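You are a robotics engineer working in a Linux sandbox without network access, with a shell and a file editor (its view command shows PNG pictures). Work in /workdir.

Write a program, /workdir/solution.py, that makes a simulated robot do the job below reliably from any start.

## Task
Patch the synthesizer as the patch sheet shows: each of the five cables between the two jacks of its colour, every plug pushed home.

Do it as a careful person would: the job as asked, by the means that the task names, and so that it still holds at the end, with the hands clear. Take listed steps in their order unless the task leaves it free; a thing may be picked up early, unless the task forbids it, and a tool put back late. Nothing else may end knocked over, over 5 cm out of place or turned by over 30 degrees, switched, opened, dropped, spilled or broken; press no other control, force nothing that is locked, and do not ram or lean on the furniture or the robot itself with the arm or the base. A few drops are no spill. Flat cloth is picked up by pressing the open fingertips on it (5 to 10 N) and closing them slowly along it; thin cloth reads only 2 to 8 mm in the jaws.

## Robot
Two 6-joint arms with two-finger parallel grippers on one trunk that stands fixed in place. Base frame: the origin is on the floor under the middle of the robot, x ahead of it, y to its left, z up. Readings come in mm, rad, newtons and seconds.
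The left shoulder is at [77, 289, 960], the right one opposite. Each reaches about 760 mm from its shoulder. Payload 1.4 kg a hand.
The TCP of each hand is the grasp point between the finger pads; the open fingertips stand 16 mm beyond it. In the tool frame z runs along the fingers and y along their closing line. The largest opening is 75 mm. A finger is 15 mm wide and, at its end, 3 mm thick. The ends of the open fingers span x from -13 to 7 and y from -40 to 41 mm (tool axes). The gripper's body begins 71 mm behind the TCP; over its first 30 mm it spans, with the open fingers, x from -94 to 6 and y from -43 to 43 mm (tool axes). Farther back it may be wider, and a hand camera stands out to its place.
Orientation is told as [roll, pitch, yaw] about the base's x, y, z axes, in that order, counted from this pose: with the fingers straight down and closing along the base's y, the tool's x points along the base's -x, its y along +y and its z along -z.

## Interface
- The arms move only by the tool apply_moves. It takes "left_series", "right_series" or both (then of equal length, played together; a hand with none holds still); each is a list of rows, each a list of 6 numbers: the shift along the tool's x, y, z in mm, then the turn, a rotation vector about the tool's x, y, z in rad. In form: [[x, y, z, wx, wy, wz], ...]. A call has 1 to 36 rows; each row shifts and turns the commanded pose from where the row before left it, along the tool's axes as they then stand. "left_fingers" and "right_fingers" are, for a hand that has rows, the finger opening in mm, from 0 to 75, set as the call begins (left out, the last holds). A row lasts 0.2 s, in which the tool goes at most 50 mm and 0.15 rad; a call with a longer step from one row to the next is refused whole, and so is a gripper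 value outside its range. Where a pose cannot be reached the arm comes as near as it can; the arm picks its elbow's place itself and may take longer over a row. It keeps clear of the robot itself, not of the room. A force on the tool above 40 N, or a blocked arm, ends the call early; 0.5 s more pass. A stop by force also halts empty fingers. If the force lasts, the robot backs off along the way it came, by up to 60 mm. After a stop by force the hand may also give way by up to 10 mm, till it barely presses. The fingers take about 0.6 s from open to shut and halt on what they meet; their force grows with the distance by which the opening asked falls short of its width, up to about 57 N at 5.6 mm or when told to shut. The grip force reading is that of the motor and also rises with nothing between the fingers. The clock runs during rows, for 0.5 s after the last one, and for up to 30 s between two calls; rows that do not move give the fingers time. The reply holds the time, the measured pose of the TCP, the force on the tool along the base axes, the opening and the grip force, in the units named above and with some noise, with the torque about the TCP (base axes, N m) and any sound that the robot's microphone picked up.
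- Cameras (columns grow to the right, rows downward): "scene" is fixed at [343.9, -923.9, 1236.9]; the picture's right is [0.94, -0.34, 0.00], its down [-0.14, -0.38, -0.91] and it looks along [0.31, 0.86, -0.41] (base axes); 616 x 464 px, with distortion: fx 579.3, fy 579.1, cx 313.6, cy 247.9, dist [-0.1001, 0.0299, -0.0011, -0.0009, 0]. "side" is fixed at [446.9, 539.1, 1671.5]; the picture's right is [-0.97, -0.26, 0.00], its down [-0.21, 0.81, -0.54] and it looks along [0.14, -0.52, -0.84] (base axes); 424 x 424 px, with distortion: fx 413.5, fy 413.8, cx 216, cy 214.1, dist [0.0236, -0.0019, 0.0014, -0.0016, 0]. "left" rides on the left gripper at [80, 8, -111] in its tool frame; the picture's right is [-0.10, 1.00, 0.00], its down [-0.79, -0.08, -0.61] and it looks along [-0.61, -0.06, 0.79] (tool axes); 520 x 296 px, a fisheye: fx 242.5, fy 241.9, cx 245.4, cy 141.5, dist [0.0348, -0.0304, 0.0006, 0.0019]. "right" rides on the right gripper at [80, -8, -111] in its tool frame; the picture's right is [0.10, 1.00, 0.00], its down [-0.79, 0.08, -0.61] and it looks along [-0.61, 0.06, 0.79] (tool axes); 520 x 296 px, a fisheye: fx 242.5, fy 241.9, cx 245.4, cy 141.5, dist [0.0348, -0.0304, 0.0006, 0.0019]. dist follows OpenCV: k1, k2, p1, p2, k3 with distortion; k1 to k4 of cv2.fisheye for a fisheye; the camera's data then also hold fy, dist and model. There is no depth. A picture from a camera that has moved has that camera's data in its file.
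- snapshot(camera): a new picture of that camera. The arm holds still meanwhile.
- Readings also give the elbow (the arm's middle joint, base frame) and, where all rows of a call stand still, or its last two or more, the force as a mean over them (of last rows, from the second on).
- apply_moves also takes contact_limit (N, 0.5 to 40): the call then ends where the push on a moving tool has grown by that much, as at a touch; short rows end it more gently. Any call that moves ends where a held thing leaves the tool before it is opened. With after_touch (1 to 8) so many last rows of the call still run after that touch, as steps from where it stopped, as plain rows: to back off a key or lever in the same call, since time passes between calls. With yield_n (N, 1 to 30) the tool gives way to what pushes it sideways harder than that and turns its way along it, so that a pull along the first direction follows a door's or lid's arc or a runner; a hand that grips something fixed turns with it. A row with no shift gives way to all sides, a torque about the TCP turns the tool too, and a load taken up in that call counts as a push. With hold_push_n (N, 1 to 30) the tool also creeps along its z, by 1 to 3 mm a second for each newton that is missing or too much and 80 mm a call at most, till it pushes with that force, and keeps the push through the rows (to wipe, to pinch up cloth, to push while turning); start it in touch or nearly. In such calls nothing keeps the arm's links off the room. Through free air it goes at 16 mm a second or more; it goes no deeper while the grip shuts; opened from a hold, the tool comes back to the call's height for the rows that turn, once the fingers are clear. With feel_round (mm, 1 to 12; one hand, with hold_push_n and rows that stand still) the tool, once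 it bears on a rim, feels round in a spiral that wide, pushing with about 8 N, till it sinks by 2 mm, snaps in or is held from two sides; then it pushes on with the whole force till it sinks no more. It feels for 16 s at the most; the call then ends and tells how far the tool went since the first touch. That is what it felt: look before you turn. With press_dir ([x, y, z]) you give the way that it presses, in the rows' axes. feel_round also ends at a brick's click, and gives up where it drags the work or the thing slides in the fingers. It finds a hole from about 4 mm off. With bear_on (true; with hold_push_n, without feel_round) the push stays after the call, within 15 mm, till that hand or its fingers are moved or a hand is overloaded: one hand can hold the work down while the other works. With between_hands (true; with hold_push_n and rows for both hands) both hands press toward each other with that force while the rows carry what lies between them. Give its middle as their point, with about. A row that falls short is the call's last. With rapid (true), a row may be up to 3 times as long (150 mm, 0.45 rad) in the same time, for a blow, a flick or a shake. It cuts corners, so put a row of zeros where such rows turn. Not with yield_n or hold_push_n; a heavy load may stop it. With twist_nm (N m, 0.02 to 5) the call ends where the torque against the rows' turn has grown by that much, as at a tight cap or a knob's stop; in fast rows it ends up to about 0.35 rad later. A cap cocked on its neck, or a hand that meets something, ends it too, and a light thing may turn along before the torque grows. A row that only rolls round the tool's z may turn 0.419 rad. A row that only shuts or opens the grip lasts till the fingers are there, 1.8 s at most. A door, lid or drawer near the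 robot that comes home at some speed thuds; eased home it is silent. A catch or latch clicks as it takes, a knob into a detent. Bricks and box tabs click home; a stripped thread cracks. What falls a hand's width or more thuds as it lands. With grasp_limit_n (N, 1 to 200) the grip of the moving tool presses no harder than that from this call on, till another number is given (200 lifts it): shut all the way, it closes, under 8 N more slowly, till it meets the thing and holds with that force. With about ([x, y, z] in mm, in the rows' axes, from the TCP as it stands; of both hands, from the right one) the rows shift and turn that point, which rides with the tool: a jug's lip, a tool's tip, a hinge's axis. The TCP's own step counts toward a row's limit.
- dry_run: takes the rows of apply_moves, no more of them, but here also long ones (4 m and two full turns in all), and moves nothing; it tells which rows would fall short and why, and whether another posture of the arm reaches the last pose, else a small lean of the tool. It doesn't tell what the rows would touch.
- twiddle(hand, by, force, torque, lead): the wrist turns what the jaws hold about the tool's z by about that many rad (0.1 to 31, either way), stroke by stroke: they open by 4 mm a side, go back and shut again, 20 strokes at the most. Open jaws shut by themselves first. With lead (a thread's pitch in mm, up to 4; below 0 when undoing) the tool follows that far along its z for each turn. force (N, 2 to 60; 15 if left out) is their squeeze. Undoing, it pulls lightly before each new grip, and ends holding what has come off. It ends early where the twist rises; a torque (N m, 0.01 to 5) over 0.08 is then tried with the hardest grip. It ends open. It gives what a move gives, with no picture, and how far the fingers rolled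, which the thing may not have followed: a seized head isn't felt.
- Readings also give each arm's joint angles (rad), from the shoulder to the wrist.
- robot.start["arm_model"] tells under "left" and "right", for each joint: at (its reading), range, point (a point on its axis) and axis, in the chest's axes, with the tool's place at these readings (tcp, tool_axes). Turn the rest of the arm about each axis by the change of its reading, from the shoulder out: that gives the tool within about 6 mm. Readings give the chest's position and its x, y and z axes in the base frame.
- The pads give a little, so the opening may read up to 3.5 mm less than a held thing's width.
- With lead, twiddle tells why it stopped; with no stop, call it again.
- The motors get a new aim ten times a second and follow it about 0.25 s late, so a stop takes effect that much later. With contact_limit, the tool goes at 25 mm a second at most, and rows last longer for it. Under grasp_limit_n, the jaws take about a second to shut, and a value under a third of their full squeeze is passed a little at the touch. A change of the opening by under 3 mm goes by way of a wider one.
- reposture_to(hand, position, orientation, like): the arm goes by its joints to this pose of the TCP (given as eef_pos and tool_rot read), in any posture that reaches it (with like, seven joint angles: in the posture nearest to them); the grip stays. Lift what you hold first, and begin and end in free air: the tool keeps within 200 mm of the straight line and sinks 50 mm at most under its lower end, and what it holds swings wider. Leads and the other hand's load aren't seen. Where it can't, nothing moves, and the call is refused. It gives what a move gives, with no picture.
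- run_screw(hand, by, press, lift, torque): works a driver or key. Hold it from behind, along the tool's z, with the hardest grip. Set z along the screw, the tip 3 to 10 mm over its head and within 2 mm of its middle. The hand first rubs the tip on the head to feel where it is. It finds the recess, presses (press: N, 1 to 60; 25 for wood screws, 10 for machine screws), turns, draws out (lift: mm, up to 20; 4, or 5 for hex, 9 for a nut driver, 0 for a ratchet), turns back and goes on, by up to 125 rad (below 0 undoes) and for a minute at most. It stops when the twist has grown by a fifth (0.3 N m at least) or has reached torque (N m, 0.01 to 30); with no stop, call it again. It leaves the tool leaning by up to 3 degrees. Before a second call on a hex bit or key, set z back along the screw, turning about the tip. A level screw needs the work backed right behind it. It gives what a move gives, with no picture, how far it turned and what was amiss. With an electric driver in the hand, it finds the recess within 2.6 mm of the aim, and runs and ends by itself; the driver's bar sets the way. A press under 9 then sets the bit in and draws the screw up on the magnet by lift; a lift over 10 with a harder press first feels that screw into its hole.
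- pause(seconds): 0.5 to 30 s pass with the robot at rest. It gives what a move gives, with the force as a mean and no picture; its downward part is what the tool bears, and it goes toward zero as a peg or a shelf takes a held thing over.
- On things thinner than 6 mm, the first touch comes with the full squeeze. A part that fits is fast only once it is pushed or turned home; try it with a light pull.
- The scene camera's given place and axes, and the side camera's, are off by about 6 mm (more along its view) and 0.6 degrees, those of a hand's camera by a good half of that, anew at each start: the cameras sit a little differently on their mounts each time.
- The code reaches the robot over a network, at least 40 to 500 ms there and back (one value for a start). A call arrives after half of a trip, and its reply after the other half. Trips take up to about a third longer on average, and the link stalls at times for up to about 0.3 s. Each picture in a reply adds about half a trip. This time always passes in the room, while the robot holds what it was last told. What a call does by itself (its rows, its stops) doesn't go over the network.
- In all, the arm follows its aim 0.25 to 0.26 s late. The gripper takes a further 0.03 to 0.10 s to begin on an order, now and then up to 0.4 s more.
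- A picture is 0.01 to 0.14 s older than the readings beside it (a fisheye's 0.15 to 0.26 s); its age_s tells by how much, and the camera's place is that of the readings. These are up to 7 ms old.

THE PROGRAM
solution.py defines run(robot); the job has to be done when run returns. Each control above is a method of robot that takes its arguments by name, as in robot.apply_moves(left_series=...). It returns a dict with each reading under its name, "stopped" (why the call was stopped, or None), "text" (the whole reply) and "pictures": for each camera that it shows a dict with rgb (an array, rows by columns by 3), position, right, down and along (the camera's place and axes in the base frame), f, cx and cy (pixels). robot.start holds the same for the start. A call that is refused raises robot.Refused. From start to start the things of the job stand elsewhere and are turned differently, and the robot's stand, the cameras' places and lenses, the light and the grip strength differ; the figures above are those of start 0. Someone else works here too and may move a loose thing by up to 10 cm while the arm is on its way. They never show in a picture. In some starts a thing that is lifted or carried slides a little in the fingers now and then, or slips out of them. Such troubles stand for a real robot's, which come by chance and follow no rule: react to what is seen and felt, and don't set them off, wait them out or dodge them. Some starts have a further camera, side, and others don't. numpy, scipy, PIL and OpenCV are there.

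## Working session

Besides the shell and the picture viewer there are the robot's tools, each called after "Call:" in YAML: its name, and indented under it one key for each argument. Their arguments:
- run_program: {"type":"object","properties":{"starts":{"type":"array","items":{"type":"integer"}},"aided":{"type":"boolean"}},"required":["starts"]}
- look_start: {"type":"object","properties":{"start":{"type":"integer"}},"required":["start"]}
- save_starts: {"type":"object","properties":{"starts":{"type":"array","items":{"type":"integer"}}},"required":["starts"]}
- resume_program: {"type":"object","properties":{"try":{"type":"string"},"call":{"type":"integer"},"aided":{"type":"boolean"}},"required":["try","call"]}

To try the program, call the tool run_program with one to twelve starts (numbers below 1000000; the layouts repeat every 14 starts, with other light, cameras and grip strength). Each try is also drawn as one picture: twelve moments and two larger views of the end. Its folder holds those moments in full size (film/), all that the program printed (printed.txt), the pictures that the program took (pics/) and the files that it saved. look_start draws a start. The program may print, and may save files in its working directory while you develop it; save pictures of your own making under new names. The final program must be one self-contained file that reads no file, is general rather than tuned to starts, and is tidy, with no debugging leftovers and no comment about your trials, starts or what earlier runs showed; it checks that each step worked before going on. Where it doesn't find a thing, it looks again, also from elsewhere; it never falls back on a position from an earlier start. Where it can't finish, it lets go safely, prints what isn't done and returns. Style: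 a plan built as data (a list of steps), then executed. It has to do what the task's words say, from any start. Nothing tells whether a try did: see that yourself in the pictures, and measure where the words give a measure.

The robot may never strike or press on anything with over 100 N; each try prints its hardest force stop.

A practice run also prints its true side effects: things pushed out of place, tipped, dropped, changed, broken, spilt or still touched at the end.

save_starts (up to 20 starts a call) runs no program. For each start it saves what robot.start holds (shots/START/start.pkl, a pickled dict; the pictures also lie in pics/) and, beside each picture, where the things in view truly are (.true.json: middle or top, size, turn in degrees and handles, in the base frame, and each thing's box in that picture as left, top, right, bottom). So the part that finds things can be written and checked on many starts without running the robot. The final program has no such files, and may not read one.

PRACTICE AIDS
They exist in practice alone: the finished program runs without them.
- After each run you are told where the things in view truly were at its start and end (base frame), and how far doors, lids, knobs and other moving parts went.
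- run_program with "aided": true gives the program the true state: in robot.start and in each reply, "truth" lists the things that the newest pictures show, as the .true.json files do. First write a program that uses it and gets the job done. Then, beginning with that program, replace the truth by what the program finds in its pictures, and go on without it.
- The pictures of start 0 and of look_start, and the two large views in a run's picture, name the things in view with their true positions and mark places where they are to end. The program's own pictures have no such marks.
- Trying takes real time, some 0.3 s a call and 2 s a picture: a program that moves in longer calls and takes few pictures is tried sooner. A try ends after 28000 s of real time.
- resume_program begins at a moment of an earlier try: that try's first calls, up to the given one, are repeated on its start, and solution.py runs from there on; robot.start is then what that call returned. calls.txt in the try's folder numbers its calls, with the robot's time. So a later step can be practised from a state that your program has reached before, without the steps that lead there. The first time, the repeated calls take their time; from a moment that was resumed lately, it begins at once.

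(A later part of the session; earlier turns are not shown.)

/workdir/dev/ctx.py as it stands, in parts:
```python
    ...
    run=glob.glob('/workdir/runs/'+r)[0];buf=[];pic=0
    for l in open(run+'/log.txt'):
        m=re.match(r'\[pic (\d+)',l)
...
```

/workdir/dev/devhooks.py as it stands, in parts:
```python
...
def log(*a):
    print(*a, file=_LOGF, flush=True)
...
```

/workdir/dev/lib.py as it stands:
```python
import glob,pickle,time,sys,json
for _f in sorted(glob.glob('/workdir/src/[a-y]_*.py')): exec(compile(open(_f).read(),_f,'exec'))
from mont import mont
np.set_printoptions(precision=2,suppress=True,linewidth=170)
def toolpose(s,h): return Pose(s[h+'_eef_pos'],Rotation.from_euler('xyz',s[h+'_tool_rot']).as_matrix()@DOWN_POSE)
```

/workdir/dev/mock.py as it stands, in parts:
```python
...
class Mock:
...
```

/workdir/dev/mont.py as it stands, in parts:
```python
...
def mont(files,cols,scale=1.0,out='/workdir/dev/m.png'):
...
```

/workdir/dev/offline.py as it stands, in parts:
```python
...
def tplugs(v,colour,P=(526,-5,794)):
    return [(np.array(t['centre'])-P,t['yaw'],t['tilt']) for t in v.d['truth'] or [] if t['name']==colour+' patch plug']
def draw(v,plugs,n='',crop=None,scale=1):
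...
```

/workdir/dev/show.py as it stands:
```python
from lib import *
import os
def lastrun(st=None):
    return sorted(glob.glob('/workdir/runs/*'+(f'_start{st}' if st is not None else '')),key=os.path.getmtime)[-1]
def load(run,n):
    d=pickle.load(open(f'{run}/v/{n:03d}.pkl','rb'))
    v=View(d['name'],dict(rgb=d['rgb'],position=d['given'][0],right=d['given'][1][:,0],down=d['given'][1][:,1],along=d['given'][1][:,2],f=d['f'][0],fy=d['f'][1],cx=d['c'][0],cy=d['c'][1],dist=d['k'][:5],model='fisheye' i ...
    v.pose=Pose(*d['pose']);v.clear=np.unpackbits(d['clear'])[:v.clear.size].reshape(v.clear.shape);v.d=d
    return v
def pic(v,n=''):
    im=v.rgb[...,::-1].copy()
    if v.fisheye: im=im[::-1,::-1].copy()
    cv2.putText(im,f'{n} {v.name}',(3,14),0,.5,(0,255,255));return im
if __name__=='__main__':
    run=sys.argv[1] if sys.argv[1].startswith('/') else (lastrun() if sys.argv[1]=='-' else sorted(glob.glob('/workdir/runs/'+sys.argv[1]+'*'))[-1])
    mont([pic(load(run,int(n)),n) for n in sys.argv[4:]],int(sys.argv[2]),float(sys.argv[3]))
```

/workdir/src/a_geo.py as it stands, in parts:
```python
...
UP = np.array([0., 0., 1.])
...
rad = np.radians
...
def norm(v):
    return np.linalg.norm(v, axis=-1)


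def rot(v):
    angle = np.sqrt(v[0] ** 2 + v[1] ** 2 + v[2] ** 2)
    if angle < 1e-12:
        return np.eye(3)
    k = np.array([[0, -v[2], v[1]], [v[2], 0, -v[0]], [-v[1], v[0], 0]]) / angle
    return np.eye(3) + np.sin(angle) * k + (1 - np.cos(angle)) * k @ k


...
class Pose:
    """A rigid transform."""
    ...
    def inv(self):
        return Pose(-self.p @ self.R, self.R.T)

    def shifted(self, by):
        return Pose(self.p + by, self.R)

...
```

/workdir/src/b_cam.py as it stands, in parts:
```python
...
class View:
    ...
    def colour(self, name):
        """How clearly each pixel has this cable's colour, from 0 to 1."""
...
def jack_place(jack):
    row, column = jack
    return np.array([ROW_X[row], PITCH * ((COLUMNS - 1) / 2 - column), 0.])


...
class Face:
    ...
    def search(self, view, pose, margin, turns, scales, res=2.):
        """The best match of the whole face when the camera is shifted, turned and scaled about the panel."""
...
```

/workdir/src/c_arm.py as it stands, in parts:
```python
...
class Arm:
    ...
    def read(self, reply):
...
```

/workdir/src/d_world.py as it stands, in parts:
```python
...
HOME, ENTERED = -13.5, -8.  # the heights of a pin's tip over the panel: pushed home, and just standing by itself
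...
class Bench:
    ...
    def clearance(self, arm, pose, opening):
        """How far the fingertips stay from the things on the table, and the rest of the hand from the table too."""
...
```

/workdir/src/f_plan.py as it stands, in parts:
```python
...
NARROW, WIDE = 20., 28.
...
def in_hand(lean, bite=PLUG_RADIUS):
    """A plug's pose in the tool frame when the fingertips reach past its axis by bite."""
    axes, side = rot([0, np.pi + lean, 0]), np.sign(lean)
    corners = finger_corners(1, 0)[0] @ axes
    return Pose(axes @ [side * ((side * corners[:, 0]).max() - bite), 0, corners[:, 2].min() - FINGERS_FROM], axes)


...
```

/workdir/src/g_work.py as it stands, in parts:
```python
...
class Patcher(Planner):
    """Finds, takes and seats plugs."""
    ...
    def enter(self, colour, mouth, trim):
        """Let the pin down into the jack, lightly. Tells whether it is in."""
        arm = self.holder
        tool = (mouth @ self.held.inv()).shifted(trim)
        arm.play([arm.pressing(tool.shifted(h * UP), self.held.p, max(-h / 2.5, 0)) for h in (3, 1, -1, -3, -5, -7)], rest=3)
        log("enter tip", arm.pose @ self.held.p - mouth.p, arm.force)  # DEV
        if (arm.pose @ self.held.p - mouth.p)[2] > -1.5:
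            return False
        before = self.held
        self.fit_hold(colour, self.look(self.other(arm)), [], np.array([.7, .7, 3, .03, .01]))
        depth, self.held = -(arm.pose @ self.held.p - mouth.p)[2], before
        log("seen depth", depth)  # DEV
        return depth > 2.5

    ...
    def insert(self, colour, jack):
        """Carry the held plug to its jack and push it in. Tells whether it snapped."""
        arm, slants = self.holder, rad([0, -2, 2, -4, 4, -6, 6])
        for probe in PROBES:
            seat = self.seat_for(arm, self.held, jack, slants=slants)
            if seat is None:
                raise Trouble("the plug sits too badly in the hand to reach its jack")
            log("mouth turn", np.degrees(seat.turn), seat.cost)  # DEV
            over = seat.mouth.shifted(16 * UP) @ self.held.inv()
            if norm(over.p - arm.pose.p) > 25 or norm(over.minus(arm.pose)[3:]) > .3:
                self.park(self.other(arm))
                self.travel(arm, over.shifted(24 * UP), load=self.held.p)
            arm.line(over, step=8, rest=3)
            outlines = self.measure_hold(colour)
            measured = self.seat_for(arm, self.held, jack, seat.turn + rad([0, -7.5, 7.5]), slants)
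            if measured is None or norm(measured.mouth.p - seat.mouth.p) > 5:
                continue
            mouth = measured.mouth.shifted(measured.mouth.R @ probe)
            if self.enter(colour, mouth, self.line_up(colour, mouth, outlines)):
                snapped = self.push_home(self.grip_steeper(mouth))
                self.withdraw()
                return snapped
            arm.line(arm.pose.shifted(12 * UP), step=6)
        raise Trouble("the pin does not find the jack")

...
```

View /workdir/dev/m.png

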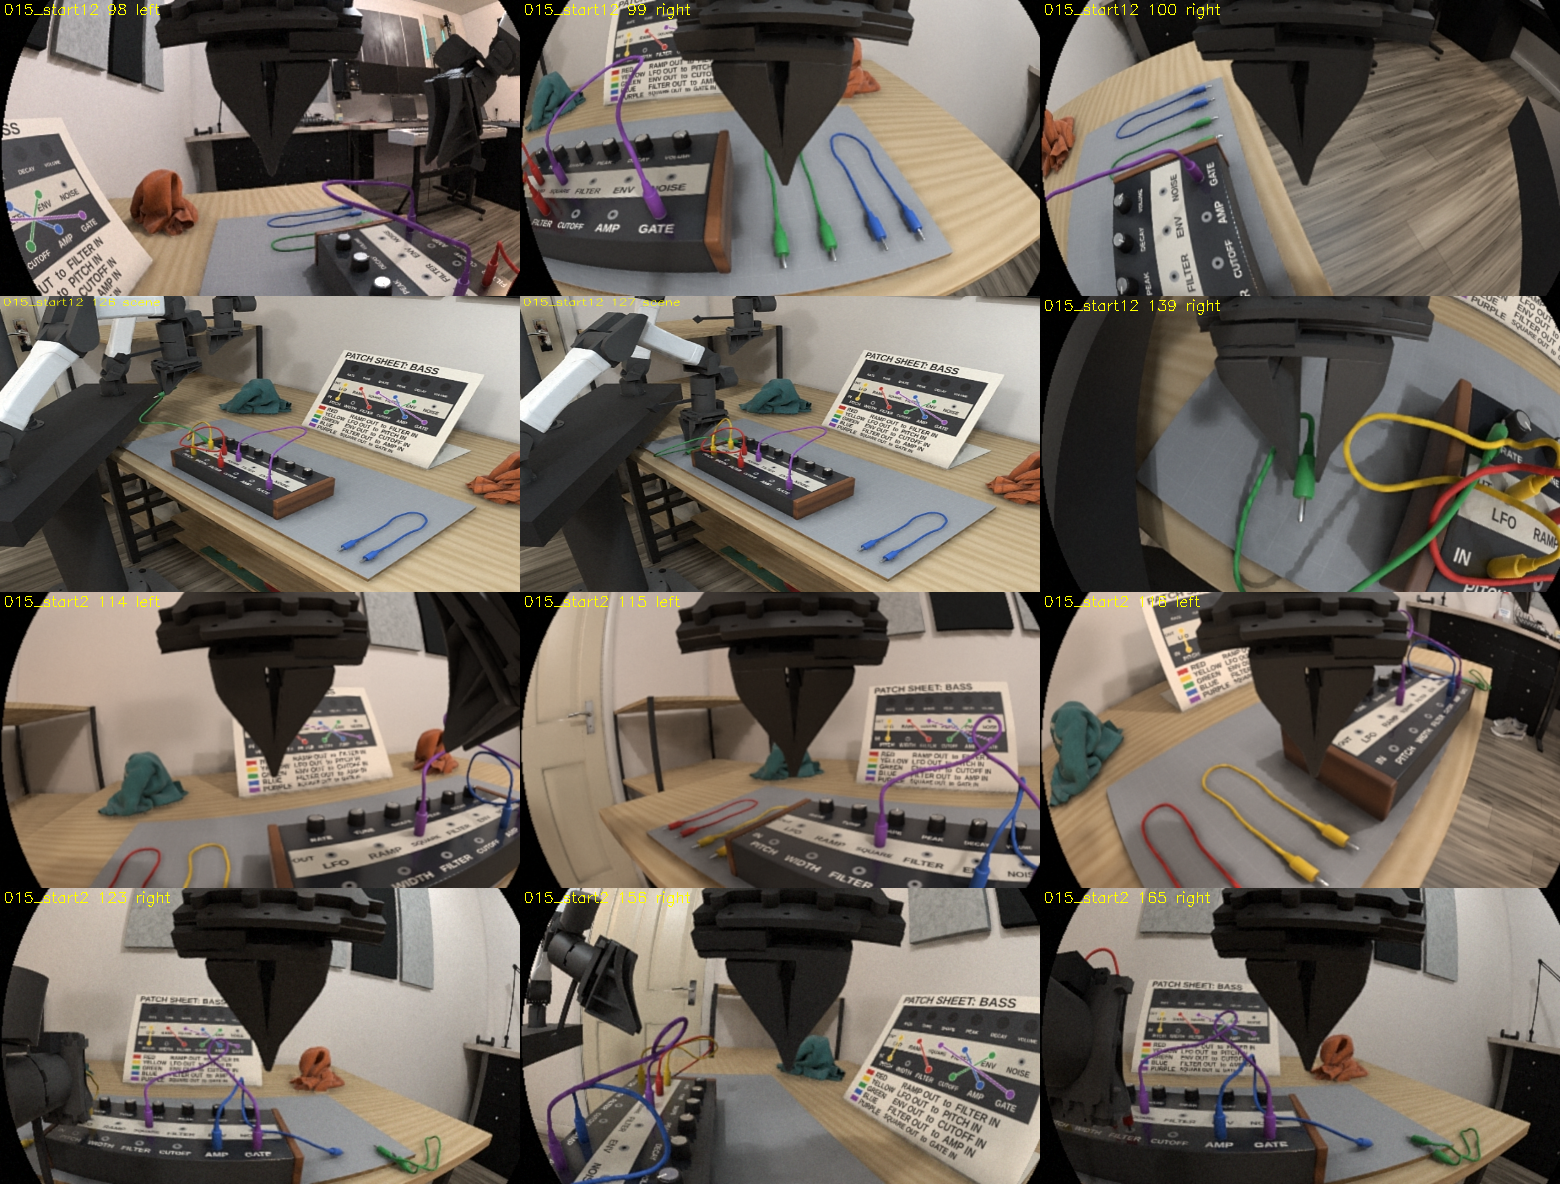

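```bash
cd /workdir/dev && cat > t36.py <<'E'
from offline import *
import re
for run in sorted(glob.glob('/workdir/runs/015_*')):
    L=open(run+'/log.txt').read().split('\n');step=None
    for i,l in enumerate(L):
        m=re.match(r'========= a (\w+) plug into (\w+) jack (\d)',l)
        if m: colour,jack=m.group(1),(m.group(2),int(m.group(3))-1)
        if l.startswith('mouth turn'): turn=float(l.split()[2])
        if l.startswith('hold'): hold=l
        if l.startswith('enter tip'):
            nxt=L[i+1:i+40];txt=re.sub(r' +',' ',l[10:])
            lean=re.search(r'lean (\S+)',hold).group(1);shown=re.search(r'(\[[a-zA-Z._, ]+\])',hold).group(1).replace('np.','').replace('True_','T').replace('False_','F').replace('True','T').replace('False','F')
            out=f'{run[23:]} {colour[0]}{jack[0][0]}{jack[1]} t{turn:.0f} l{lean} {shown} {txt}'
            if nxt[0].startswith('[pic'):
                n=int(nxt[0].split()[1]);d=load(run,n).d;tr=d['truth'] or []
                sy=[t for t in tr if 'synth' in t['name']];P=Pose(np.array(sy[0]['centre'])+[0,0,18.5],rot([0,0,rad(sy[0]['yaw']+90)]))@Pose([-2,0,0]) if sy else Pose(*d['panel'])
                ps=[(P.inv()@np.array(t['centre'],float)-jack_place(jack)-[0,0,24],t['tilt']) for t in tr if t['name']==colour+' patch plug']
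                ps=[p for p in ps if norm(p[0])<25]
                terms=[x for x in nxt[:8] if x.startswith('   terms')];sd=[x for x in nxt[:9] if x.startswith('seen')]
                out+=f' p{n} {terms[0][9:] if terms else "-"} seen {float(sd[0].split()[2]):.1f} TRUE {np.round(ps[0][0]) if ps else None} {ps[0][1] if ps else ""}'
                rest=' '.join(nxt[:30]);out+=' '+('regrip ' if 'regrip' in rest else '')+('SNAP' if 'snap' in rest else '')
            print(re.sub(r' +',' ',out).replace('[ ','[').replace('. ',' ').replace('.]',']'))
E
python t36.py
```

```text
0 gO4 t0 l81.8 [T, T] [-1 0.9 -8.3] [-0.5 -1 3.6] p28 [51 27 44 25] seen 6.8 TRUE [0 0 -6] 1 regrip SNAP
0 gI3 t0 l77.7 [T, T] [0.8 0.5 -5.8] [1.6 0.7 1.5] p37 [65 34 28 35] seen 4.9 TRUE [2 -1 -4] 3 SNAP
0 bO3 t0 l79.6 [T, F] [2.2 4.2 -4.2] [-2.4 -0.4 8 ] p48 [0 0 0 42] seen 4.2 TRUE [1 5 0] 4 regrip 
0 bI4 t0 l65.8 [T, T] [0.9 0.6 -5.6] [-0.9 -0.8 4.5] p73 [96 48 32 32] seen 5.3 TRUE [1 -1 -4] 4 SNAP
0 pI5 t0 l65.9 [T, T] [0.9 0.1 -3 ] [-8 -0.9 10.1] p93 [99 77 31 31] seen 2.3 TRUE [1 -1 -0] 1 
0 pI5 t0 l67.6 [T, T] [-0.8 1.4 -7.7] [-0.8 0.1 2.8] p97 [99 51 35 32] seen 7.3 TRUE [-1 0 -6] 2 SNAP
0 yO0 t0 l81.6 [T, T] [-0.1 -1.7 -4.6] [3 -0.5 3.6] p119 [96 38 40 43] seen 3.3 TRUE [2 0 -2] 3 regrip 
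0 yO0 t0 l60.4 [T, T] [-1 -0.8 -7.3] [-0.1 0 2.6] p129 [100 64 59 34] seen 6.0 TRUE [1 0 -6] 2 SNAP
0 yI0 t7 l83.3 [T, F] [-0.1 0.1 -6.7] [-1.2 0.3 3.7] p143 [0 0 0 27] seen 6.7 TRUE [1 0 -4] 0 regrip SNAP
0 rO1 t0 l85.6 [T, T] [-0.3 1.3 -6.7] [-1.1 0.3 3.4] p155 [46 16 32 37] seen 6.0 TRUE [0 0 -4] 1 regrip SNAP
0 rI2 t0 l82.1 [T, T] [0.3 0.4 -6.3] [1.7 -0.3 3 ] p164 [96 53 45 36] seen 6.1 TRUE [0 0 -4] 1 regrip SNAP
10 yO0 t-15 l78.1 [T, T] [-0.9 -0.5 -7.4] [-0.4 0.9 2.7] p28 [91 46 52 31] seen 5.7 TRUE [-1 0 -6] 1 SNAP
10 yI0 t0 l78.0 [T, T] [-0.8 0.3 -6.5] [0.1 0.6 2.4] p37 [100 89 51 35] seen 5.4 TRUE [0 1 -4] 2 SNAP
10 rO1 t0 l79.6 [T, T] [-0.9 -0.2 -8.6] [-1.1 0.7 2.9] p46 [98 60 48 29] seen 7.1 TRUE [-0 0 -6] 1 SNAP
10 rI2 t0 l64.8 [T, T] [0.4 0.4 -7.4] [0.2 1.6 2.9] p55 [100 76 41 36] seen 6.8 TRUE [1 0 -4] 2 SNAP
10 pI5 t0 l81.3 [T, T] [-0.3 1.1 -7 ] [-1.4 0.7 4.1] p93 - seen 7.0 TRUE [-0 0 -4] 2 regrip SNAP
10 gO4 t0 l85.8 [T, T] [-0.9 -0 -6.9] [-1.5 -1.2 6.1] p105 [58 23 0 9] seen 6.9 TRUE [1 -0 -6] 1 regrip SNAP
10 gI3 t0 l86.5 [T, T] [0.6 1.7 -5 ] [0.8 0.5 3.2] p117 [57 25 23 34] seen 4.3 TRUE [3 -1 -4] 6 regrip SNAP
10 bO3 t0 l86.0 [T, F] [0.5 -0.3 -5.9] [-2.7 -2 11.7] p127 [24 16 0 20] seen 5.9 TRUE [-0 0 -2] 1 regrip 
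101 gO4 t0 l85.8 [T, T] [-1 0.1 -8.3] [-1.8 -1 4.1] p29 [65 22 54 33] seen 7.2 TRUE [1 0 -6] 2 regrip SNAP
101 gI3 t0 l81.8 [T, T] [0.1 0.1 -5.6] [0 -0.7 4.7] p39 [97 57 38 38] seen 5.0 TRUE [1 0 -4] 3 regrip 
101 bO3 t0 l86.6 [T] [3.7 1.2 1.2] [-0.9 -0.3 7.2]
101 bO3 t0 l86.2 [T, T] [2.5 1.2 -2 ] [-3.7 -0.6 6.5] p57 [79 29 49 49] seen 1.6 TRUE [4 2 0] 2 
101 bO3 t0 l84.9 [T, T] [2.2 1.5 -2.3] [-1.2 -0.1 4.8] p61 [59 23 45 44] seen 0.3 TRUE [1 1 0] 3 
101 bO3 t0 l83.9 [T, T] [2.1 1.1 -1.8] [-1.7 -0.7 4.6] p65 [82 32 49 46] seen 0.8 TRUE [3 2 0] 4 
101 bO3 t0 l84.0 [T, T] [2.4 3.7 -1.7] [-1.9 -0.7 5.8] p71 [95 38 45 47] seen 0.9 TRUE [4 1 0] 7 
101 bO3 t0 l85.1 [T, T] [2.1 2 -2.1] [-3 0.2 6.7] p76 [91 34 44 48] seen 0.9 TRUE [5 2 0] 7 
101 bO3 t0 l85.1 [T, T] [2.4 0.9 -2.4] [-0.2 -0.2 6.4] p88 [82 31 44 49] seen 1.1 TRUE [3 1 0] 1 
101 bO3 t0 l84.3 [T, T] [2.8 2.1 0.1] [-2 -1 6.4]
101 bO3 t0 l84.9 [T, T] [1.6 1 -2.5] [-2 0.1 6.1] p96 [90 32 46 47] seen 1.5 TRUE [1 1 -0] 1 
101 bO3 t0 l85.6 [T, T] [1.3 1.2 -2.2] [-1.6 0.5 5 ] p100 [82 30 42 50] seen 1.1 TRUE [2 2 0] 2 
101 bO3 t0 l85.0 [T, T] [2.5 2.2 -0.4] [-0.8 -0.6 5.4]
101 bO3 t0 l84.5 [T, T] [2.3 1.2 -1.5] [-2 0 4.3]
101 bI4 t-7 l75.0 [T, T] [0.3 -0.8 -6.2] [-1.5 -0.6 3.1] p118 [100 68 36 28] seen 6.2 TRUE [1 0 -4] 3 SNAP
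101 yO0 t0 l87.6 [T, T] [0.1 -0.4 -2.7] [-9 0.9 7.8] p150 [80 31 39 49] seen 2.2 TRUE [2 0 -0] 1 
101 yO0 t0 l84.2 [T, T] [0.2 -0.1 -3.3] [-4.3 1 6.3] p154 [70 22 40 58] seen 2.4 TRUE [-0 -0 -2] 1 
101 yO0 t0 l85.3 [T, T] [-0.2 -0.9 -5.7] [-0.1 0.6 3.1] p159 [74 27 57 49] seen 4.3 TRUE [-0 1 -4] 3 regrip 
101 yO0 t0 l62.6 [T, T] [1.5 1.3 -6.2] [-1.6 1.5 4.3] p168 [100 75 62 53] seen 5.3 TRUE [1 0 -4] 5 SNAP
101 yI0 t0 l89.5 [T, F] [-0 0.2 -5.6] [0.6 -0.3 2.2] p178 [0 7 0 35] seen 5.6 TRUE [2 0 -2] 7 regrip 
101 rO1 t0 l84.2 [T, T] [-1.1 -0.6 -6.4] [-0.4 -0.4 2.5] p190 [66 24 58 48] seen 5.4 TRUE [-1 -0 -4] 1 regrip SNAP
101 rI2 t0 l80.0 [T, T] [0.2 0.5 -7.6] [0.6 -0.8 1.9] p199 [68 32 47 40] seen 7.6 TRUE [-1 0 -6] 1 regrip SNAP
11 gO4 t-15 l80.7 [T, T] [-0.5 0.9 -7.8] [-1.5 0.7 3.1] p29 [96 25 60 35] seen 6.2 TRUE [0 -1 -6] 2 regrip SNAP
11 gI3 t7 l74.3 [T, T] [0.2 -0.5 -5.9] [-0.9 -0.6 4.1] p39 [100 87 41 43] seen 5.1 TRUE [1 0 -4] 3 SNAP
11 bO3 t0 l78.0 [T, F] [1.5 2.3 -3.3] [-1.4 0.9 7.5] p48 [53 13 39 52] seen 1.5 TRUE [1 5 0] 3 
11 bO3 t-45 l75.7 [T, T] [-1 -1.2 -5.8] [0.4 -0.7 4.9] p54 [55 25 44 50] seen 4.0 TRUE [0 -2 -4] 3 regrip SNAP
11 bI4 t-7 l77.3 [T, T] [-0.1 -0 -6.6] [-3.2 -0.6 4.3] p67 [10 4 21 39] seen 6.6 TRUE [2 -1 -6] 5 SNAP
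11 pI5 t0 l56.7 [T, T] [0.9 -0.2 -5.6] [0.4 -1 2.7] p89 [14 15 2 22] seen 5.6 TRUE [1 -1 -4] 4 SNAP
11 yO0 t0 l81.0 [T, T] [-0.6 -0.5 -7.2] [1.9 -2 3.2] p103 [100 50 51 37] seen 5.9 TRUE [1 0 -6] 1 regrip SNAP
11 yI0 t0 l67.3 [T, T] [-0.8 0.4 -8.2] [-0.1 -0.3 2.1] p121 [100 66 36 31] seen 8.3 TRUE [-1 0 -6] 1 SNAP
11 rO1 t0 l84.9 [T, T] [0.2 0.1 -6.2] [-1.3 0.7 1.9] p132 [92 39 52 31] seen 6.2 TRUE [-1 0 -4] 2 regrip SNAP
11 rI2 t0 l82.0 [T, T] [1.7 -0.4 -2.5] [-1.8 0.6 5.1] p143 [92 44 41 23] seen 2.3 TRUE [1 1 0] 2 
11 rI2 t0 l82.6 [T, T] [0 -0.4 -6.8] [-0.6 1.1 2.6] p149 [99 73 47 36] seen 6.6 TRUE [-1 0 -4] 2 regrip SNAP
12 yO0 t-7 l57.7 [T, T] [1.9 1.8 -6.5] [-1.1 0.2 4.6] p27 [100 71 61 44] seen 5.7 TRUE [3 1 -4] 7 SNAP
12 yI0 t0 l77.1 [T, T] [0.2 1.4 -3.4] [-4.6 -4.7 6.2] p37 [99 102 61 65] seen 0.9 TRUE [3 0 -0] 4 
12 yI0 t30 l78.4 [T, T] [-0.5 0.1 -7.2] [1.1 -0.5 2.4] p43 [100 121 60 34] seen 5.8 TRUE [-1 -0 -6] 2 SNAP
12 rO1 t7 l78.6 [T, T] [-0.4 -0.4 -8 ] [-0.5 -0.1 3 ] p52 [100 106 57 26] seen 6.9 TRUE [1 0 -6] 1 SNAP
12 rI2 t-15 l74.9 [T, T] [-1.4 0.4 -7 ] [0.6 -0.2 3.4] p63 [100 47 37 31] seen 5.8 TRUE [1 0 -6] 4 SNAP
12 pO2 t0 l61.2 [T, T] [1.5 2.7 -3.2] [-2.8 -1.1 8.4] p75 [1 8 0 59] seen 3.2 TRUE [3 0 -0] 7 
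12 pI5 t0 l79.3 [T, T] [1.2 1.4 -3.1] [-3.2 -1.5 6.8] p89 [100 37 43 53] seen 1.0 TRUE [1 3 0] 2 
12 pI5 t0 l84.4 [T, T] [-0.2 1.5 -3.4] [-2.5 -0.7 5.5] p93 [100 38 41 51] seen 1.3 TRUE [1 2 -0] 4 
12 pI5 t7 l85.6 [T, T] [0.8 -0.6 -6.9] [-1.4 -0.1 3.3] p97 [100 37 28 33] seen 5.8 TRUE [-1 -1 -6] 3 regrip SNAP
12 gO4 t0 l86.2 [T, T] [0 1.5 -2.1] [-2 -0.9 6.6] p119 [98 73 54 54] seen -0.0 TRUE [2 3 0] 2 
12 gI3 t22 l80.2 [T, T] [-0.6 -0.1 -7.8] [0.9 -0.2 3.7] p147 [100 68 26 23] seen 6.7 TRUE [-1 1 -6] 2 regrip SNAP
12 bO3 t0 l64.6 [T, T] [-0.7 -0.1 -7.3] [-0.3 -1.1 4.6] p167 [99 93 61 43] seen 6.5 TRUE [-0 1 -6] 2 regrip SNAP
2 gO4 t0 l77.5 [T, T] [-0.6 0.2 -8.5] [-1.4 0.1 4.4] p28 [89 43 31 28] seen 6.2 TRUE [0 0 -8] 1 SNAP
2 gI3 t0 l74.8 [T, T] [0.5 0 -5.7] [0.3 0.4 2.6] p37 [98 65 34 32] seen 5.5 TRUE [1 -1 -4] 3 SNAP
2 bO3 t0 l79.1 [T, F] [2 3.9 -2.9] [-2.1 1.7 7.8] p46 [62 18 50 53] seen 0.5 TRUE [2 5 0] 4 
2 bO3 t0 l82.0 [T, T] [4.2 2.1 0.4] [-1 0.6 6.5]
2 bO3 t0 l80.6 [T, F] [2.3 1.2 -1.1] [-1.6 -1.2 5.4]
2 bO3 t0 l79.9 [T, T] [1.9 0.4 -3 ] [-2 0 4.7] p59 [6 12 26 44] seen 3.0 TRUE [3 1 0] 4 regrip 
2 bI4 t0 l60.4 [T, T] [-0.1 0.2 -7 ] [0.5 0.4 1.8] p81 [100 82 32 28] seen 7.3 TRUE [1 1 -6] 1 SNAP
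2 pI5 t0 l65.4 [T, T] [-0.9 0.3 -7.8] [-0.8 -0.2 4.9] p102 [86 44 33 24] seen 8.2 TRUE [0 0 -8] 0 SNAP
2 pO2 t0 l62.2 [T, T] [0.2 -1.3 -7.4] [-1.1 0.1 2.2] p113 [46 19 32 43] seen 6.1 TRUE [1 -0 -6] 0 SNAP
2 yO0 t0 l84.4 [T, T] [-0.7 -0.3 -6.8] [-0.2 0 3.3] p123 [21 10 16 29] seen 6.8 TRUE [1 0 -6] 1 regrip SNAP
2 yI0 t7 l84.4 [T, T] [-0.1 -0.3 -6.7] [-1 1 4.1] p133 [2 3 3 38] seen 6.7 TRUE [1 0 -4] 2 regrip SNAP
2 rO1 t0 l84.4 [T, T] [-0.9 1.7 -8.2] [-1.2 0.4 3.1] p155 [94 86 44 28] seen 6.6 TRUE [-0 0 -6] 1 regrip SNAP
2 rI2 t0 l71.0 [T, T] [-1 0.7 -7.4] [0.3 0.2 3 ] p165 [100 49 42 32] seen 6.9 TRUE [-0 1 -6] 1 SNAP
6 gO4 t0 l86.6 [T, T] [-0.6 -0.6 -6.3] [-3.2 -1.8 5.5] p28 [96 43 69 44] seen 4.6 TRUE [3 -1 -4] 6 regrip 
6 gI3 t0 l81.3 [T, T] [0.3 1 -5.1] [1 0.7 3.6] p41 [100 77 31 30] seen 3.2 TRUE [4 -1 -4] 10 
6 bI4 t15 l80.3 [T, T] [-0.4 -0 -7.7] [-0.9 -0.6 4.6] p65 [95 48 45 35] seen 6.6 TRUE [2 -0 -6] 5 SNAP
6 pI5 t0 l71.7 [T, T] [3.3 -0.3 -1 ] [-2.6 0 4.3]
6 pI5 t7 l76.3 [T, T] [-0.1 1 -2.2] [-3.3 -1.7 6.8] p89 - seen 2.2 TRUE [2 -1 0] 1 
6 pI5 t0 l63.8 [T, T] [-1 -1.4 -9.5] [-4.1 -0.9 7.3] p102 [44 23 12 36] seen 10.3 TRUE [-1 -0 -8] 3 SNAP
6 pO2 t0 l78.5 [T, T] [0.9 -1.5 -3 ] [-6.2 -2 7.7] p116 [90 29 58 54] seen 1.9 TRUE [0 -1 -0] 2 
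6 pO2 t0 l78.3 [T, T] [-1.7 1.6 -5.8] [-1.3 -0.8 3.6] p120 [91 31 56 37] seen 3.8 TRUE [-1 -1 -4] 2 
6 yO0 t0 l83.2 [T, T] [-0.3 0.1 -5.9] [0 0.7 4.5] p131 [99 44 40 34] seen 4.3 TRUE [0 1 -4] 1 regrip SNAP
6 rO1 t0 l81.7 [T, T] [0.3 0.7 -6.7] [-0.3 0.7 4.2] p157 [99 43 52 35] seen 4.6 TRUE [-1 0 -4] 1 regrip SNAP
6 rI2 t0 l78.0 [T, T] [-0.2 -0.2 -6.9] [-1 1.3 3 ] p170 [89 37 28 26] seen 7.1 TRUE [0 1 -6] 2 SNAP
8 gO4 t-15 l80.0 [T, T] [-1.4 -1.6 -3 ] [-4.5 6.5 7.4] p28 [85 103 37 38] seen 0.4 TRUE [0 1 -0] 4 
8 gO4 t-30 l77.9 [T, T] [-1.8 -0.4 -8.2] [-0.5 1.1 2.4] p32 [100 81 36 13] seen 7.3 TRUE [-1 1 -6] 3 regrip SNAP
8 gI3 t-15 l73.2 [T, T] [-0.8 -0.1 -7.8] [-1.1 0.1 3 ] p43 [100 81 33 27] seen 6.5 TRUE [0 0 -6] 1 SNAP
8 bI4 t15 l61.0 [T, T] [-1.2 -0 -9.1] [0.1 0.4 3 ] p71 [93 63 26 29] seen 8.4 TRUE [-1 -1 -6] 2 SNAP
8 pI5 t7 l75.4 [T, T] [-1.3 -0.4 -6 ] [-1 -0.5 3.9] p81 [100 82 32 27] seen 4.9 TRUE [-0 -0 -4] 3 SNAP
8 pO2 t0 l71.7 [T, T] [-1.6 -0.7 -8.4] [0 0 3.4] p96 [74 12 45 12] seen 18.9 TRUE [-1 -1 -6] 1 SNAP
8 yI0 t0 l72.8 [T, T] [-0.6 -0.6 -5.8] [-1.4 0.6 3.6] p142 [100 80 38 33] seen 3.7 TRUE [-2 1 -4] 2 SNAP
8 rO1 t38 l70.7 [T, T] [2.3 -0.5 -0.4] [-3.1 -0.2 7.6]
8 rO1 t30 l75.9 [T, F] [1.1 0.4 0 ] [-1.6 0.6 7.8]
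8 rI2 t0 l66.1 [T, T] [-0.5 -0.4 -6.2] [1 0 3.1] p209 [100 70 36 17] seen 7.3 TRUE [-1 0 -6] 1 
```

```bash
cd /workdir && for r in 101 6; do grep -h "^=====\|^enter\|^push\|^regrip\|^gap\|TRUE gap\|TROUBLE" runs/015_start$r/log.txt | sed 's/  */ /g; s/========= a/==/; s/\[ /[/g' | awk 'BEGIN{ORS=" | "} /^==/{printf "\n"} {print}' | sed 's/enter tip [^|]*| \(enter\)/\1/g;s/enter tip [^|]*| \(enter\)/\1/g' | grep push | cut -c1-900; done
```

```text
== green plug into OUT jack 5 | enter tip [-1. 0.1 -8.3] [-1.8 -1. 4.1] | regrip [-0.8 1.5 -0.4] | push 5 tip [-2.7 1.4 -11.4] [-0.5 -0.3 4.9]  | push 8 tip [-2.7 0.2 -13.5] [-1.5 -0.6 8.1]  | push 11 tip [-3.8 -0.8 -17.7] [3.5 0.5 8.2] heard: snap | gap ('OUT', 4) 2.7 evidence 0.83 of 1 |  TRUE gap 1.0 tilt 1 | 
== green plug into IN jack 4 | enter tip [0.1 0.1 -5.6] [0. -0.7 4.7] | regrip [-0.1 -0.5 0.9] | push 5 tip [-1.2 -0.7 -6.3] [2.2 0.9 4.1]  | push 8 tip [-1.9 -1. -9.6] [2.4 0.4 3.8]  | push 11 tip [-2.1 -2.5 -12.4] [-2.8 -0.8 11.2]  | push 14 tip [-2.3 -3.6 -14.9] [-5.3 -0.3 17. ]  | push 17 tip [-2.7 -4.6 -16.1] [-6.4 -0.7 20.7]  | push 20 tip [-4.3 -6.2 -17.6] [-3.2 1.4 19.9]  | push 23 tip [-5.1 -7.8 -20. ] [-3.6 1.4 21.3]  | push 26 tip [-6.5 -8.7 -22.6] [0.3 2.2 21.2]  | gap ('IN', 3) 4.3 evidence 0.78 of 1 |  TRUE gap 4.0 tilt 1 | push 5 tip [0.4 -0.9 -8.1] [0.7 1.8 3.9]  | push 8 tip [-0. -1.1 -9.1] [-0.9 0.2 8.2]  | push 11 tip [-1.1 -2.3 -12.8] [2.1 1.7 7.4] heard: snap | gap ('IN', 3) 0.0 evidence 0.00 of 1 |  TRUE gap 0.0 tilt 0 | gap ('IN', 3) -1.2 evidence 0.84 of 2 |  TRUE gap 0.0 tilt 0 | 
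== blue plug into IN jack 5 | enter tip [0.3 -0.8 -6.2] [-1.5 -0.6 3.1] | push 5 tip [-0.2 -1.3 -7. ] [4.4 1.6 2.5]  | push 8 tip [-1.3 -0.5 -8.6] [5. 1.2 3.8]  | push 11 tip [-1.4 -2.8 -11.8] [2.8 0.2 7.4]  | push 14 tip [-3.4 -2.6 -18.3] [1. 0.4 11.9] heard: snap | gap ('IN', 4) -0.7 evidence 0.68 of 1 |  TRUE gap 0.0 tilt 1 | 
== yellow plug into OUT jack 1 | enter tip [1.5 1.3 -6.2] [-1.6 1.5 4.3] | push 5 tip [0.4 0.4 -10.1] [-2.3 1.1 8.2]  | push 8 tip [0.4 2. -13.5] [-7.2 2. 14.4]  | push 11 tip [-0.8 2.9 -18. ] [-2.9 -0.2 12.3] heard: snap | gap ('OUT', 0) 3.0 evidence 0.29 of 1 |  TRUE gap 1.0 tilt 1 | gap ('OUT', 0) 2.5 evidence 1.10 of 2 |  TRUE gap 1.0 tilt 1 | 
== red plug into OUT jack 2 | enter tip [-1.1 -0.6 -6.4] [-0.4 -0.4 2.5] | regrip [1.1 1.5 -0.7] | push 5 tip [-0.2 2.5 -10.1] [-2.9 1.3 6.5]  | push 8 tip [0.2 3.6 -13.3] [-4.6 2. 12.1]  | push 11 tip [-0.2 4.4 -17.2] [-3.4 0.3 13.6]  | push 14 tip [-1.6 4.9 -20. ] [-1.6 1. 15.1] heard: snap | gap ('OUT', 1) 1.1 evidence 0.82 of 1 |  TRUE gap 0.0 tilt 1 | 
== red plug into IN jack 3 | enter tip [0.2 0.5 -7.6] [0.6 -0.8 1.9] | regrip [0.6 0.7 -1.3] | push 5 tip [-0.5 1.9 -12.9] [-2.4 1.4 8.3]  | push 8 tip [-0.9 2. -17.9] [-0.5 1.9 7. ] heard: snap | gap ('IN', 2) -0.3 evidence 0.73 of 1 |  TRUE gap 0.0 tilt 1 | 
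== green plug into OUT jack 5 | enter tip [-0.6 -0.6 -6.3] [-3.2 -1.8 5.5] | regrip [1.3 0. 0.8] | push 5 tip [-0.5 -1.1 -9.5] [-1.4 0.8 5.1]  | push 8 tip [-0.2 -0.6 -12.9] [-7.9 -0.7 12.5]  | push 11 tip [-0.4 -0.9 -15.9] [-9.5 -1.9 17.8]  | push 14 tip [-0.7 -1.2 -16.9] [-9. 0.8 19.3]  | push 17 tip [-1.2 -1.1 -19.8] [-8.9 -0.9 22. ]  | push 20 tip [-4.8 -1.9 -23.9] [-5.7 -0.4 22. ]  | push 23 tip [-5.4 -2.4 -24.8] [-3. -0.2 20.7]  | push 26 tip [-6.2 -2.7 -26.5] [-4. 1.3 25.2]  | gap ('OUT', 4) 6.5 evidence 0.82 of 1 |  TRUE gap 5.0 tilt 1 | push 5 tip [-1. 1.4 -9.4] [-0.4 0.6 7.5]  | push 8 tip [-1.5 0.7 -12.9] [-0.4 0.6 7.5]  | push 11 tip [-2.7 0.1 -17.4] [-5.7 -0.7 16.7] heard: snap | gap ('OUT', 4) 0.0 evidence 0.00 of 1 |  TRUE gap 0.0 tilt 1 | gap ('OUT', 4) 1.2 evidence 0.81 of 2 |  TRUE gap 0.0 tilt 1 | 
== green plug into IN jack 4 | enter tip [0.3 1. -5.1] [1. 0.7 3.6] | push 5 tip [0.5 -0. -6.3] [-0.2 0.2 5.7]  | push 8 tip [0.2 -0.4 -10.1] [1.5 0.6 6.5]  | push 11 tip [-0.2 -1.1 -12.1] [-4.7 1.3 13.1]  | push 14 tip [-0.2 -1.4 -13.1] [-7.1 0.3 17.1]  | push 17 tip [-0.4 -1.6 -14.8] [-6.6 0.6 19.8]  | push 20 tip [-1.8 -2.5 -17.7] [-7.8 -0.2 21.1]  | push 23 tip [-3.3 -3.8 -21.3] [-5.7 0.7 22.4]  | push 26 tip [-4.5 -3.7 -22.4] [-1.9 -0.1 22.3]  | gap ('IN', 3) 9.1 evidence 0.69 of 1 |  TRUE gap 7.0 tilt 2 | push 5 tip [0.5 0.3 -4.4] [-0.8 0.7 7. ]  | push 8 tip [0.1 -0.1 -6.6] [-2.7 0.6 10.7]  | push 11 tip [-1.4 -0.3 -10.8] [1.8 0.6 7. ] heard: snap | gap ('IN', 3) 0.0 evidence 0.00 of 1 |  TRUE gap 0.0 tilt 1 | gap ('IN', 3) -1.3 evidence 0.82 of 2 |  TRUE gap 0.0 tilt 1 | 
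== blue plug into IN jack 5 | enter tip [-0.4 -0. -7.7] [-0.9 -0.6 4.6] | push 5 tip [-0.4 -1. -9.4] [-4.5 -0.7 6.6]  | push 8 tip [-1. -0.1 -12.2] [-8.2 -2.8 13.6]  | push 11 tip [-1.6 -1.9 -17.1] [-8.2 -1.7 15. ]  | push 14 tip [-2.3 -2.4 -19.6] [-9. -1.5 17.7] heard: snap | gap ('IN', 4) 0.2 evidence 0.72 of 1 |  TRUE gap 0.0 tilt 1 | 
== purple plug into IN jack 6 | enter tip [-1. -1.4 -9.5] [-4.1 -0.9 7.3] | push 5 tip [-1.2 -3. -12.3] [-6.5 1.4 10.6]  | push 8 tip [-1.4 -2.8 -16.4] [-7.4 -0.6 12.6] heard: snap | gap ('IN', 5) -7.7 evidence 0.10 of 1 |  TRUE gap 0.0 tilt 1 | gap ('IN', 5) -0.5 evidence 0.94 of 2 |  TRUE gap 0.0 tilt 1 | 
== purple plug into OUT jack 3 | enter tip [-1.7 1.6 -5.8] [-1.3 -0.8 3.6] | push 5 tip [-4.1 1. -6.6] [6. 2.5 2.3]  | push 8 tip [-4.9 1. -7.7] [7.1 2. 4.8]  | push 11 tip [-7.9 -0.6 -13.4] [7.8 2. 6. ]  | push 14 tip [-7.4 -0.7 -16.7] [0. 0.6 13.4]  | push 17 tip [-7.6 -2.6 -18.6] [-0.5 -0.3 16.3]  | push 20 tip [-8.4 -2.5 -19.4] [5.4 1.8 16.2]  | push 23 tip [-8.6 -3.5 -23. ] [-0.2 1.5 19. ]  | push 26 tip [-9.7 -3.2 -25.9] [6.8 2.6 16.9]  | gap ('OUT', 2) 2.7 evidence 0.70 of 1 |  TRUE gap 2.0 tilt 1 | push 5 tip [0. 0.2 -12.5] [-0.6 1.6 5.6]  | push 8 tip [-0.5 0.2 -14.3] [-0.6 2. 8.7] heard: snap | gap ('OUT', 2) 0.0 evidence 0.00 of 1 |  TRUE gap 1.0 tilt 1 | gap ('OUT', 2) 1.8 evidence 0.77 of 2 |  TRUE gap 1.0 tilt 1 | 
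== yellow plug into OUT jack 1 | enter tip [-0.3 0.1 -5.9] [0. 0.7 4.5] | regrip [-0.2 -1.1 -0.7] | push 5 tip [-1.3 -1.2 -12.5] [-0.8 1.3 4.8]  | push 8 tip [-0.9 0.6 -19.3] [-1.5 -0.5 8. ] heard: snap | gap ('OUT', 0) 4.1 evidence 0.50 of 1 |  TRUE gap 1.0 tilt 1 | push 5 tip [0.2 0.2 -11.5] [-3.3 0.5 8.1]  | push 8 tip [-0.2 0.2 -13.9] [-3.4 0. 12.3]  | push 11 tip [-0.5 1.1 -15.7] [-9. 1. 17.7]  | push 14 tip [-1.5 1.4 -17.3] [-7.2 0.8 20.2]  | push 17 tip [-2.2 2.5 -18.5] [-6.6 0.4 22.6]  | push 20 tip [-4.4 3.8 -22. ] [-5.1 -0.9 23.5]  | push 23 tip [-5.7 4.3 -25.6] [-3.3 -1.1 22.8]  | push 26 tip [-6.8 4.6 -27.3] [-6.7 1.4 27.4]  | gap ('OUT', 0) 5.8 evidence 0.46 of 1 |  TRUE gap 0.0 tilt 1 | gap ('OUT', 0) 2.1 evidence 0.88 of 2 |  TRUE gap 0.0 tilt 1 | push 5 tip [0.1 0.5 -14.2] [-4.8 0.3 9.6]  | push 8 tip [-0.2 0.8 -16.2] [-9. 0.9 16.3]  | gap ('OUT', 0) 6.3 evidence 0.38 of 
== yellow plug into OUT jack 1 | gap ('OUT', 0) 5.8 evidence 0.34 of 1 |  TRUE gap 0.0 tilt 0 | gap ('OUT', 0) 1.9 evidence 0.72 of 2 |  TRUE gap 0.0 tilt 0 | push 5 tip [-0.5 1.2 -15.7] [-7.7 1.3 14.1]  | gap ('OUT', 0) 5.8 evidence 0.40 of 1 |  TRUE gap 0.0 tilt 1 | gap ('OUT', 0) 2.1 evidence 0.98 of 2 |  TRUE gap 0.0 tilt 1 | push 5 tip [-0.2 0.8 -14.4] [-3.6 -0.3 8.3]  | push 8 tip [-0.7 0.9 -15.6] [-5.4 1.1 12.6]  | push 11 tip [-1.2 1.4 -17.1] [-6.4 0. 15.8]  | push 14 tip [-2.2 2.3 -19.1] [-8. 1. 20.6]  | push 17 tip [-3.2 3.1 -21. ] [-7.6 0.1 22. ]  | push 20 tip [-4.6 4. -22.4] [-6. -0.9 22.3]  | push 23 tip [-6.6 4.4 -26.4] [-1.6 -1. 21.9]  | push 26 tip [-7.3 4.8 -27.2] [1.1 -3.6 22. ]  | gap ('OUT', 0) 6.0 evidence 0.45 of 1 |  TRUE gap 0.0 tilt 1 | gap ('OUT', 0) 2.2 evidence 0.95 of 2 |  TRUE gap 0.0 tilt 1 | push 5 tip [0.4 1.2 -11.7] [-2.9 -1.7 7.4]  | push 8 tip [-0. 1.
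== red plug into OUT jack 2 | enter tip [0.3 0.7 -6.7] [-0.3 0.7 4.2] | regrip [0.7 -1.4 0.1] | push 5 tip [1.2 0.7 -12.1] [1.5 -1.4 4.8]  | push 8 tip [1.2 0.7 -17.1] [-4.8 0.8 10.6]  | push 11 tip [0.3 0.7 -21.7] [-0.3 -1.2 11.2] heard: snap | gap ('OUT', 1) 2.2 evidence 0.38 of 1 |  TRUE gap 0.0 tilt 1 | gap ('OUT', 1) 1.9 evidence 1.06 of 2 |  TRUE gap 0.0 tilt 1 | 
== red plug into IN jack 3 | enter tip [-0.2 -0.2 -6.9] [-1. 1.3 3. ] | push 5 tip [0.9 1. -10.2] [-2.6 1.2 6.3]  | push 8 tip [0.9 0.2 -12.8] [-3.3 1.7 10.2]  | push 11 tip [0. 0.8 -18.4] [-5.5 3. 13.2] heard: snap | gap ('IN', 2) 0.4 evidence 0.73 of 1 |  TRUE gap 0.0 tilt 2 | 
```

```bash
cd /workdir && python - <<'E'
import re,glob
for run in sorted(glob.glob('runs/015_*'))[:6]:
    L=open(run+'/log.txt').read().split('\n');out=[]
    for i,l in enumerate(L):
        if l.startswith('set down') and 'fingers' in L[i+1]:
            ih=[x for x in L[i:i+8] if 'INHAND' in x]
            if not ih: continue
            m=re.search(r'tip \[(.*?)\] model \[(.*?)\] lean (\S+)',ih[0]);tip,mod=[[float(v) for v in m.group(k).split()] for k in (1,2)]
            g=[x for x in L[:i] if x.startswith('grasp')][-2:]
            h=next((x for x in L[i:i+80] if x.startswith('hold')),'lean -')
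            w=re.search(r'w=(\S+)',L[i+1]).group(1)
            out.append(f"{'/'.join(x.split()[3] for x in g)}>{float(m.group(3)):.0f}>{re.search(r'lean (\S+)',h).group(1)} d({tip[0]-mod[0]:.0f},{tip[2]-mod[2]:.0f}) w{w}")
    print(run[9:],' | '.join(out))
E
cd dev; cat > t37.py <<'E'
from mock import *
m=Mock(2);b=Patcher(m);b.panel=m.panel.shifted(1.5*UP);a=b.arms['left']
for jack in (('OUT',0),('IN',0)):
  for L in (60,70,75,80,85,90):
    h=in_hand(rad(L));mouth=Pose(b.panel@jack_place(jack),b.panel.R)
    T=mouth.shifted(HOME*UP)@h.inv()
    print(jack,L,np.round(b.clearance(a,T,NARROW),1),'cam',b.panel.inv()@T@[80,8,-121],'tcp',b.panel.inv()@T.p, h.p)
E
python t37.py
```

```text
start0 75/75>80>80.8 d(1,-3) w10.6 | 75/75>80>78.0 d(4,-3) w10.6 | 75/75>79>80.6 d(1,-2) w10.3 | 80/80>93>94.3 d(3,-2) w10.6 | 65/75>65>66.0 d(-3,6) w10.4 | 130/130>128>66.7 d(-1,4) w10.4 | 130/60>63>66.7 d(6,4) w10.3 | 80/80>84>81.9 d(2,-2) w10.6 | 60/80>-127>61.2 d(-38,-22) w10.6 | 80/80>82>83.4 d(3,0) w10.6 | 80/80>82>85.0 d(-1,1) w10.6 | 80/80>82>81.9 d(1,-0) w10.6
start10 75/75>77>77.9 d(9,-1) w10.2 | 75/75>77>77.7 d(8,-2) w10.2 | 75/75>79>80.1 d(8,-2) w10.2 | 75/65>67>64.4 d(1,-1) w10.2 | 75/65>78>81.3 d(7,-1) w10.6 | 80/80>84>90.0 d(-0,-2) w10.6 | 80/80>89>85.4 d(1,-6) w10.6 | 80/80>83>82.5 d(0,-3) w10.6
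start101 80/80>85>85.0 d(8,-1) w10.5 | 80/80>84>82.0 d(7,-1) w10.5 | 80/80>84>82.9 d(7,0) w10.5 | 80/-80>82>85.3 d(5,3) w10.3 | 80/80>74>75.1 d(7,3) w10.5 | 80/80>84>88.1 d(11,-2) w10.5 | 80/60>44>64.8 d(-3,6) w10.5 | 60/70>92>89.5 d(20,-8) w10.5 | 80/80>83>84.6 d(8,0) w10.5 | 80/75>-50>80.3 d(-37,2) w10.5
start11 80/80>81>80.6 d(3,-1) w10.4 | 80/75>76>75.5 d(4,-1) w10.4 | 75/75>77>78.0 d(4,0) w10.5 | 75/75>80>77.6 d(-0,0) w10.5 | -80/-80>-78>59.4 d(-4,2) w10.5 | -80/65>61>59.4 d(-1,4) w10.5 | 80/80>82>81.6 d(6,-2) w10.4 | 80/100>104>67.3 d(-2,-6) w10.5 | 70/65>65>67.3 d(-2,1) w10.5 | 80/80>82>85.3 d(2,-5) w10.5 | 80/75>83>78.9 d(-1,-1) w10.4
start12 65/65>64>66.7 d(6,1) w10.4 | 65/70>72>73.0 d(6,4) w10.0 | 70/75>77>76.3 d(-0,3) w10.4 | 75/70>72>77.5 d(-1,1) w10.4 | 65/-40>66>71.4 d(8,5) w10.4 | -40/80>81>79.7 d(8,2) w10.4 | 110/80>-104>86.6 d(-44,-6) w10.4 | 60/70>-103>74.1 d(-48,-10) w10.8 | 120/140>119>63.4 d(-4,-0) w10.4 | 140/65>66>63.4 d(5,1) w10.4 | 65/75>-40>- d(-38,13) w10.4
start2 75/80>77>77.2 d(3,-1) w10.5 | 80/75>77>75.0 d(7,-0) w10.2 | 80/80>82>79.0 d(4,-1) w10.5 | 80/60>74>58.4 d(0,-2) w9.9 | 60/65>61>58.4 d(4,4) w10.5 | -100/120>-100>65.1 d(0,2) w10.2 | 60/70>66>65.1 d(4,2) w10.2 | 70/60>-78>62.1 d(-37,-4) w10.2 | 80/80>82>83.4 d(6,-0) w10.5 | 80/80>84>84.6 d(11,-0) w10.5 | 80/75>80>84.3 d(6,3) w10.2 | 75/65>70>71.0 d(-1,4) w10.2
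('OUT', 0) 60 [ 7.5 33.9] cam [-155.1  128.    14.9] tcp [-10.4 120.   23.7] [27.   0.  27.6]
('OUT', 0) 70 [ 7.5 25.2] cam [-151.8  128.   -12.2] tcp [-10.7 120.   21.6] [29.3  0.  22.1]
('OUT', 0) 75 [ 7.5 17. ] cam [-148.3  128.   -25.5] tcp [-10.7 120.   20.4] [30.   0.  19.2]
('OUT', 0) 80 [7.5 3.9] cam [-143.7  128.   -38.6] tcp [-10.6 120.   19.2] [30.3  0.  16.1]
('OUT', 0) 85 [ 7.5 -8.8] cam [-137.9  128.   -51.3] tcp [-10.4 120.   17.9] [30.3  0.  13.1]
('OUT', 0) 90 [  6.5 -21. ] cam [-131.   128.   -63.5] tcp [-10.  120.   16.5] [30.  0. 10.]
('IN', 0) 60 [ 7.5 38.5] cam [-201.1  128.    14.9] tcp [-56.4 120.   23.7] [27.   0.  27.6]
('IN', 0) 70 [ 7.5 30.3] cam [-197.8  128.   -12.2] tcp [-56.7 120.   21.6] [29.3  0.  22.1]
('IN', 0) 75 [ 7.5 17. ] cam [-194.3  128.   -25.5] tcp [-56.7 120.   20.4] [30.   0.  19.2]
('IN', 0) 80 [7.5 3.9] cam [-189.7  128.   -38.6] tcp [-56.6 120.   19.2] [30.3  0.  16.1]
('IN', 0) 85 [ 7.5 -8.8] cam [-183.9  128.   -51.3] tcp [-56.4 120.   17.9] [30.3  0.  13.1]
('IN', 0) 90 [  6.8 -21. ] cam [-177.   128.   -63.5] tcp [-56.  120.   16.5] [30.  0. 10.]
```

```bash
cd /workdir/dev && cat > t38.py <<'E'
from offline import *
ims=[]
for r,ns,P in (('015_start12',(128,129,130,131),(-35,245,-45)),('015_start6',(105,106,107,108),(-56,-327,-44)),('015_start8',(174,175,176,177),(-3,61,7)),('015_start10',(66,67,68,69),(170,-50,-45))):
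    run='/workdir/runs/'+r
    for n in ns:
        v=load(run,n);b=Pose(*v.d['panel'])
        ims.append(draw(v,[],f'{r} {n}',(b@np.array(P,float),150),3))
mont(ims,4,1)
E
python t38.py
```

```text
(no output)
```

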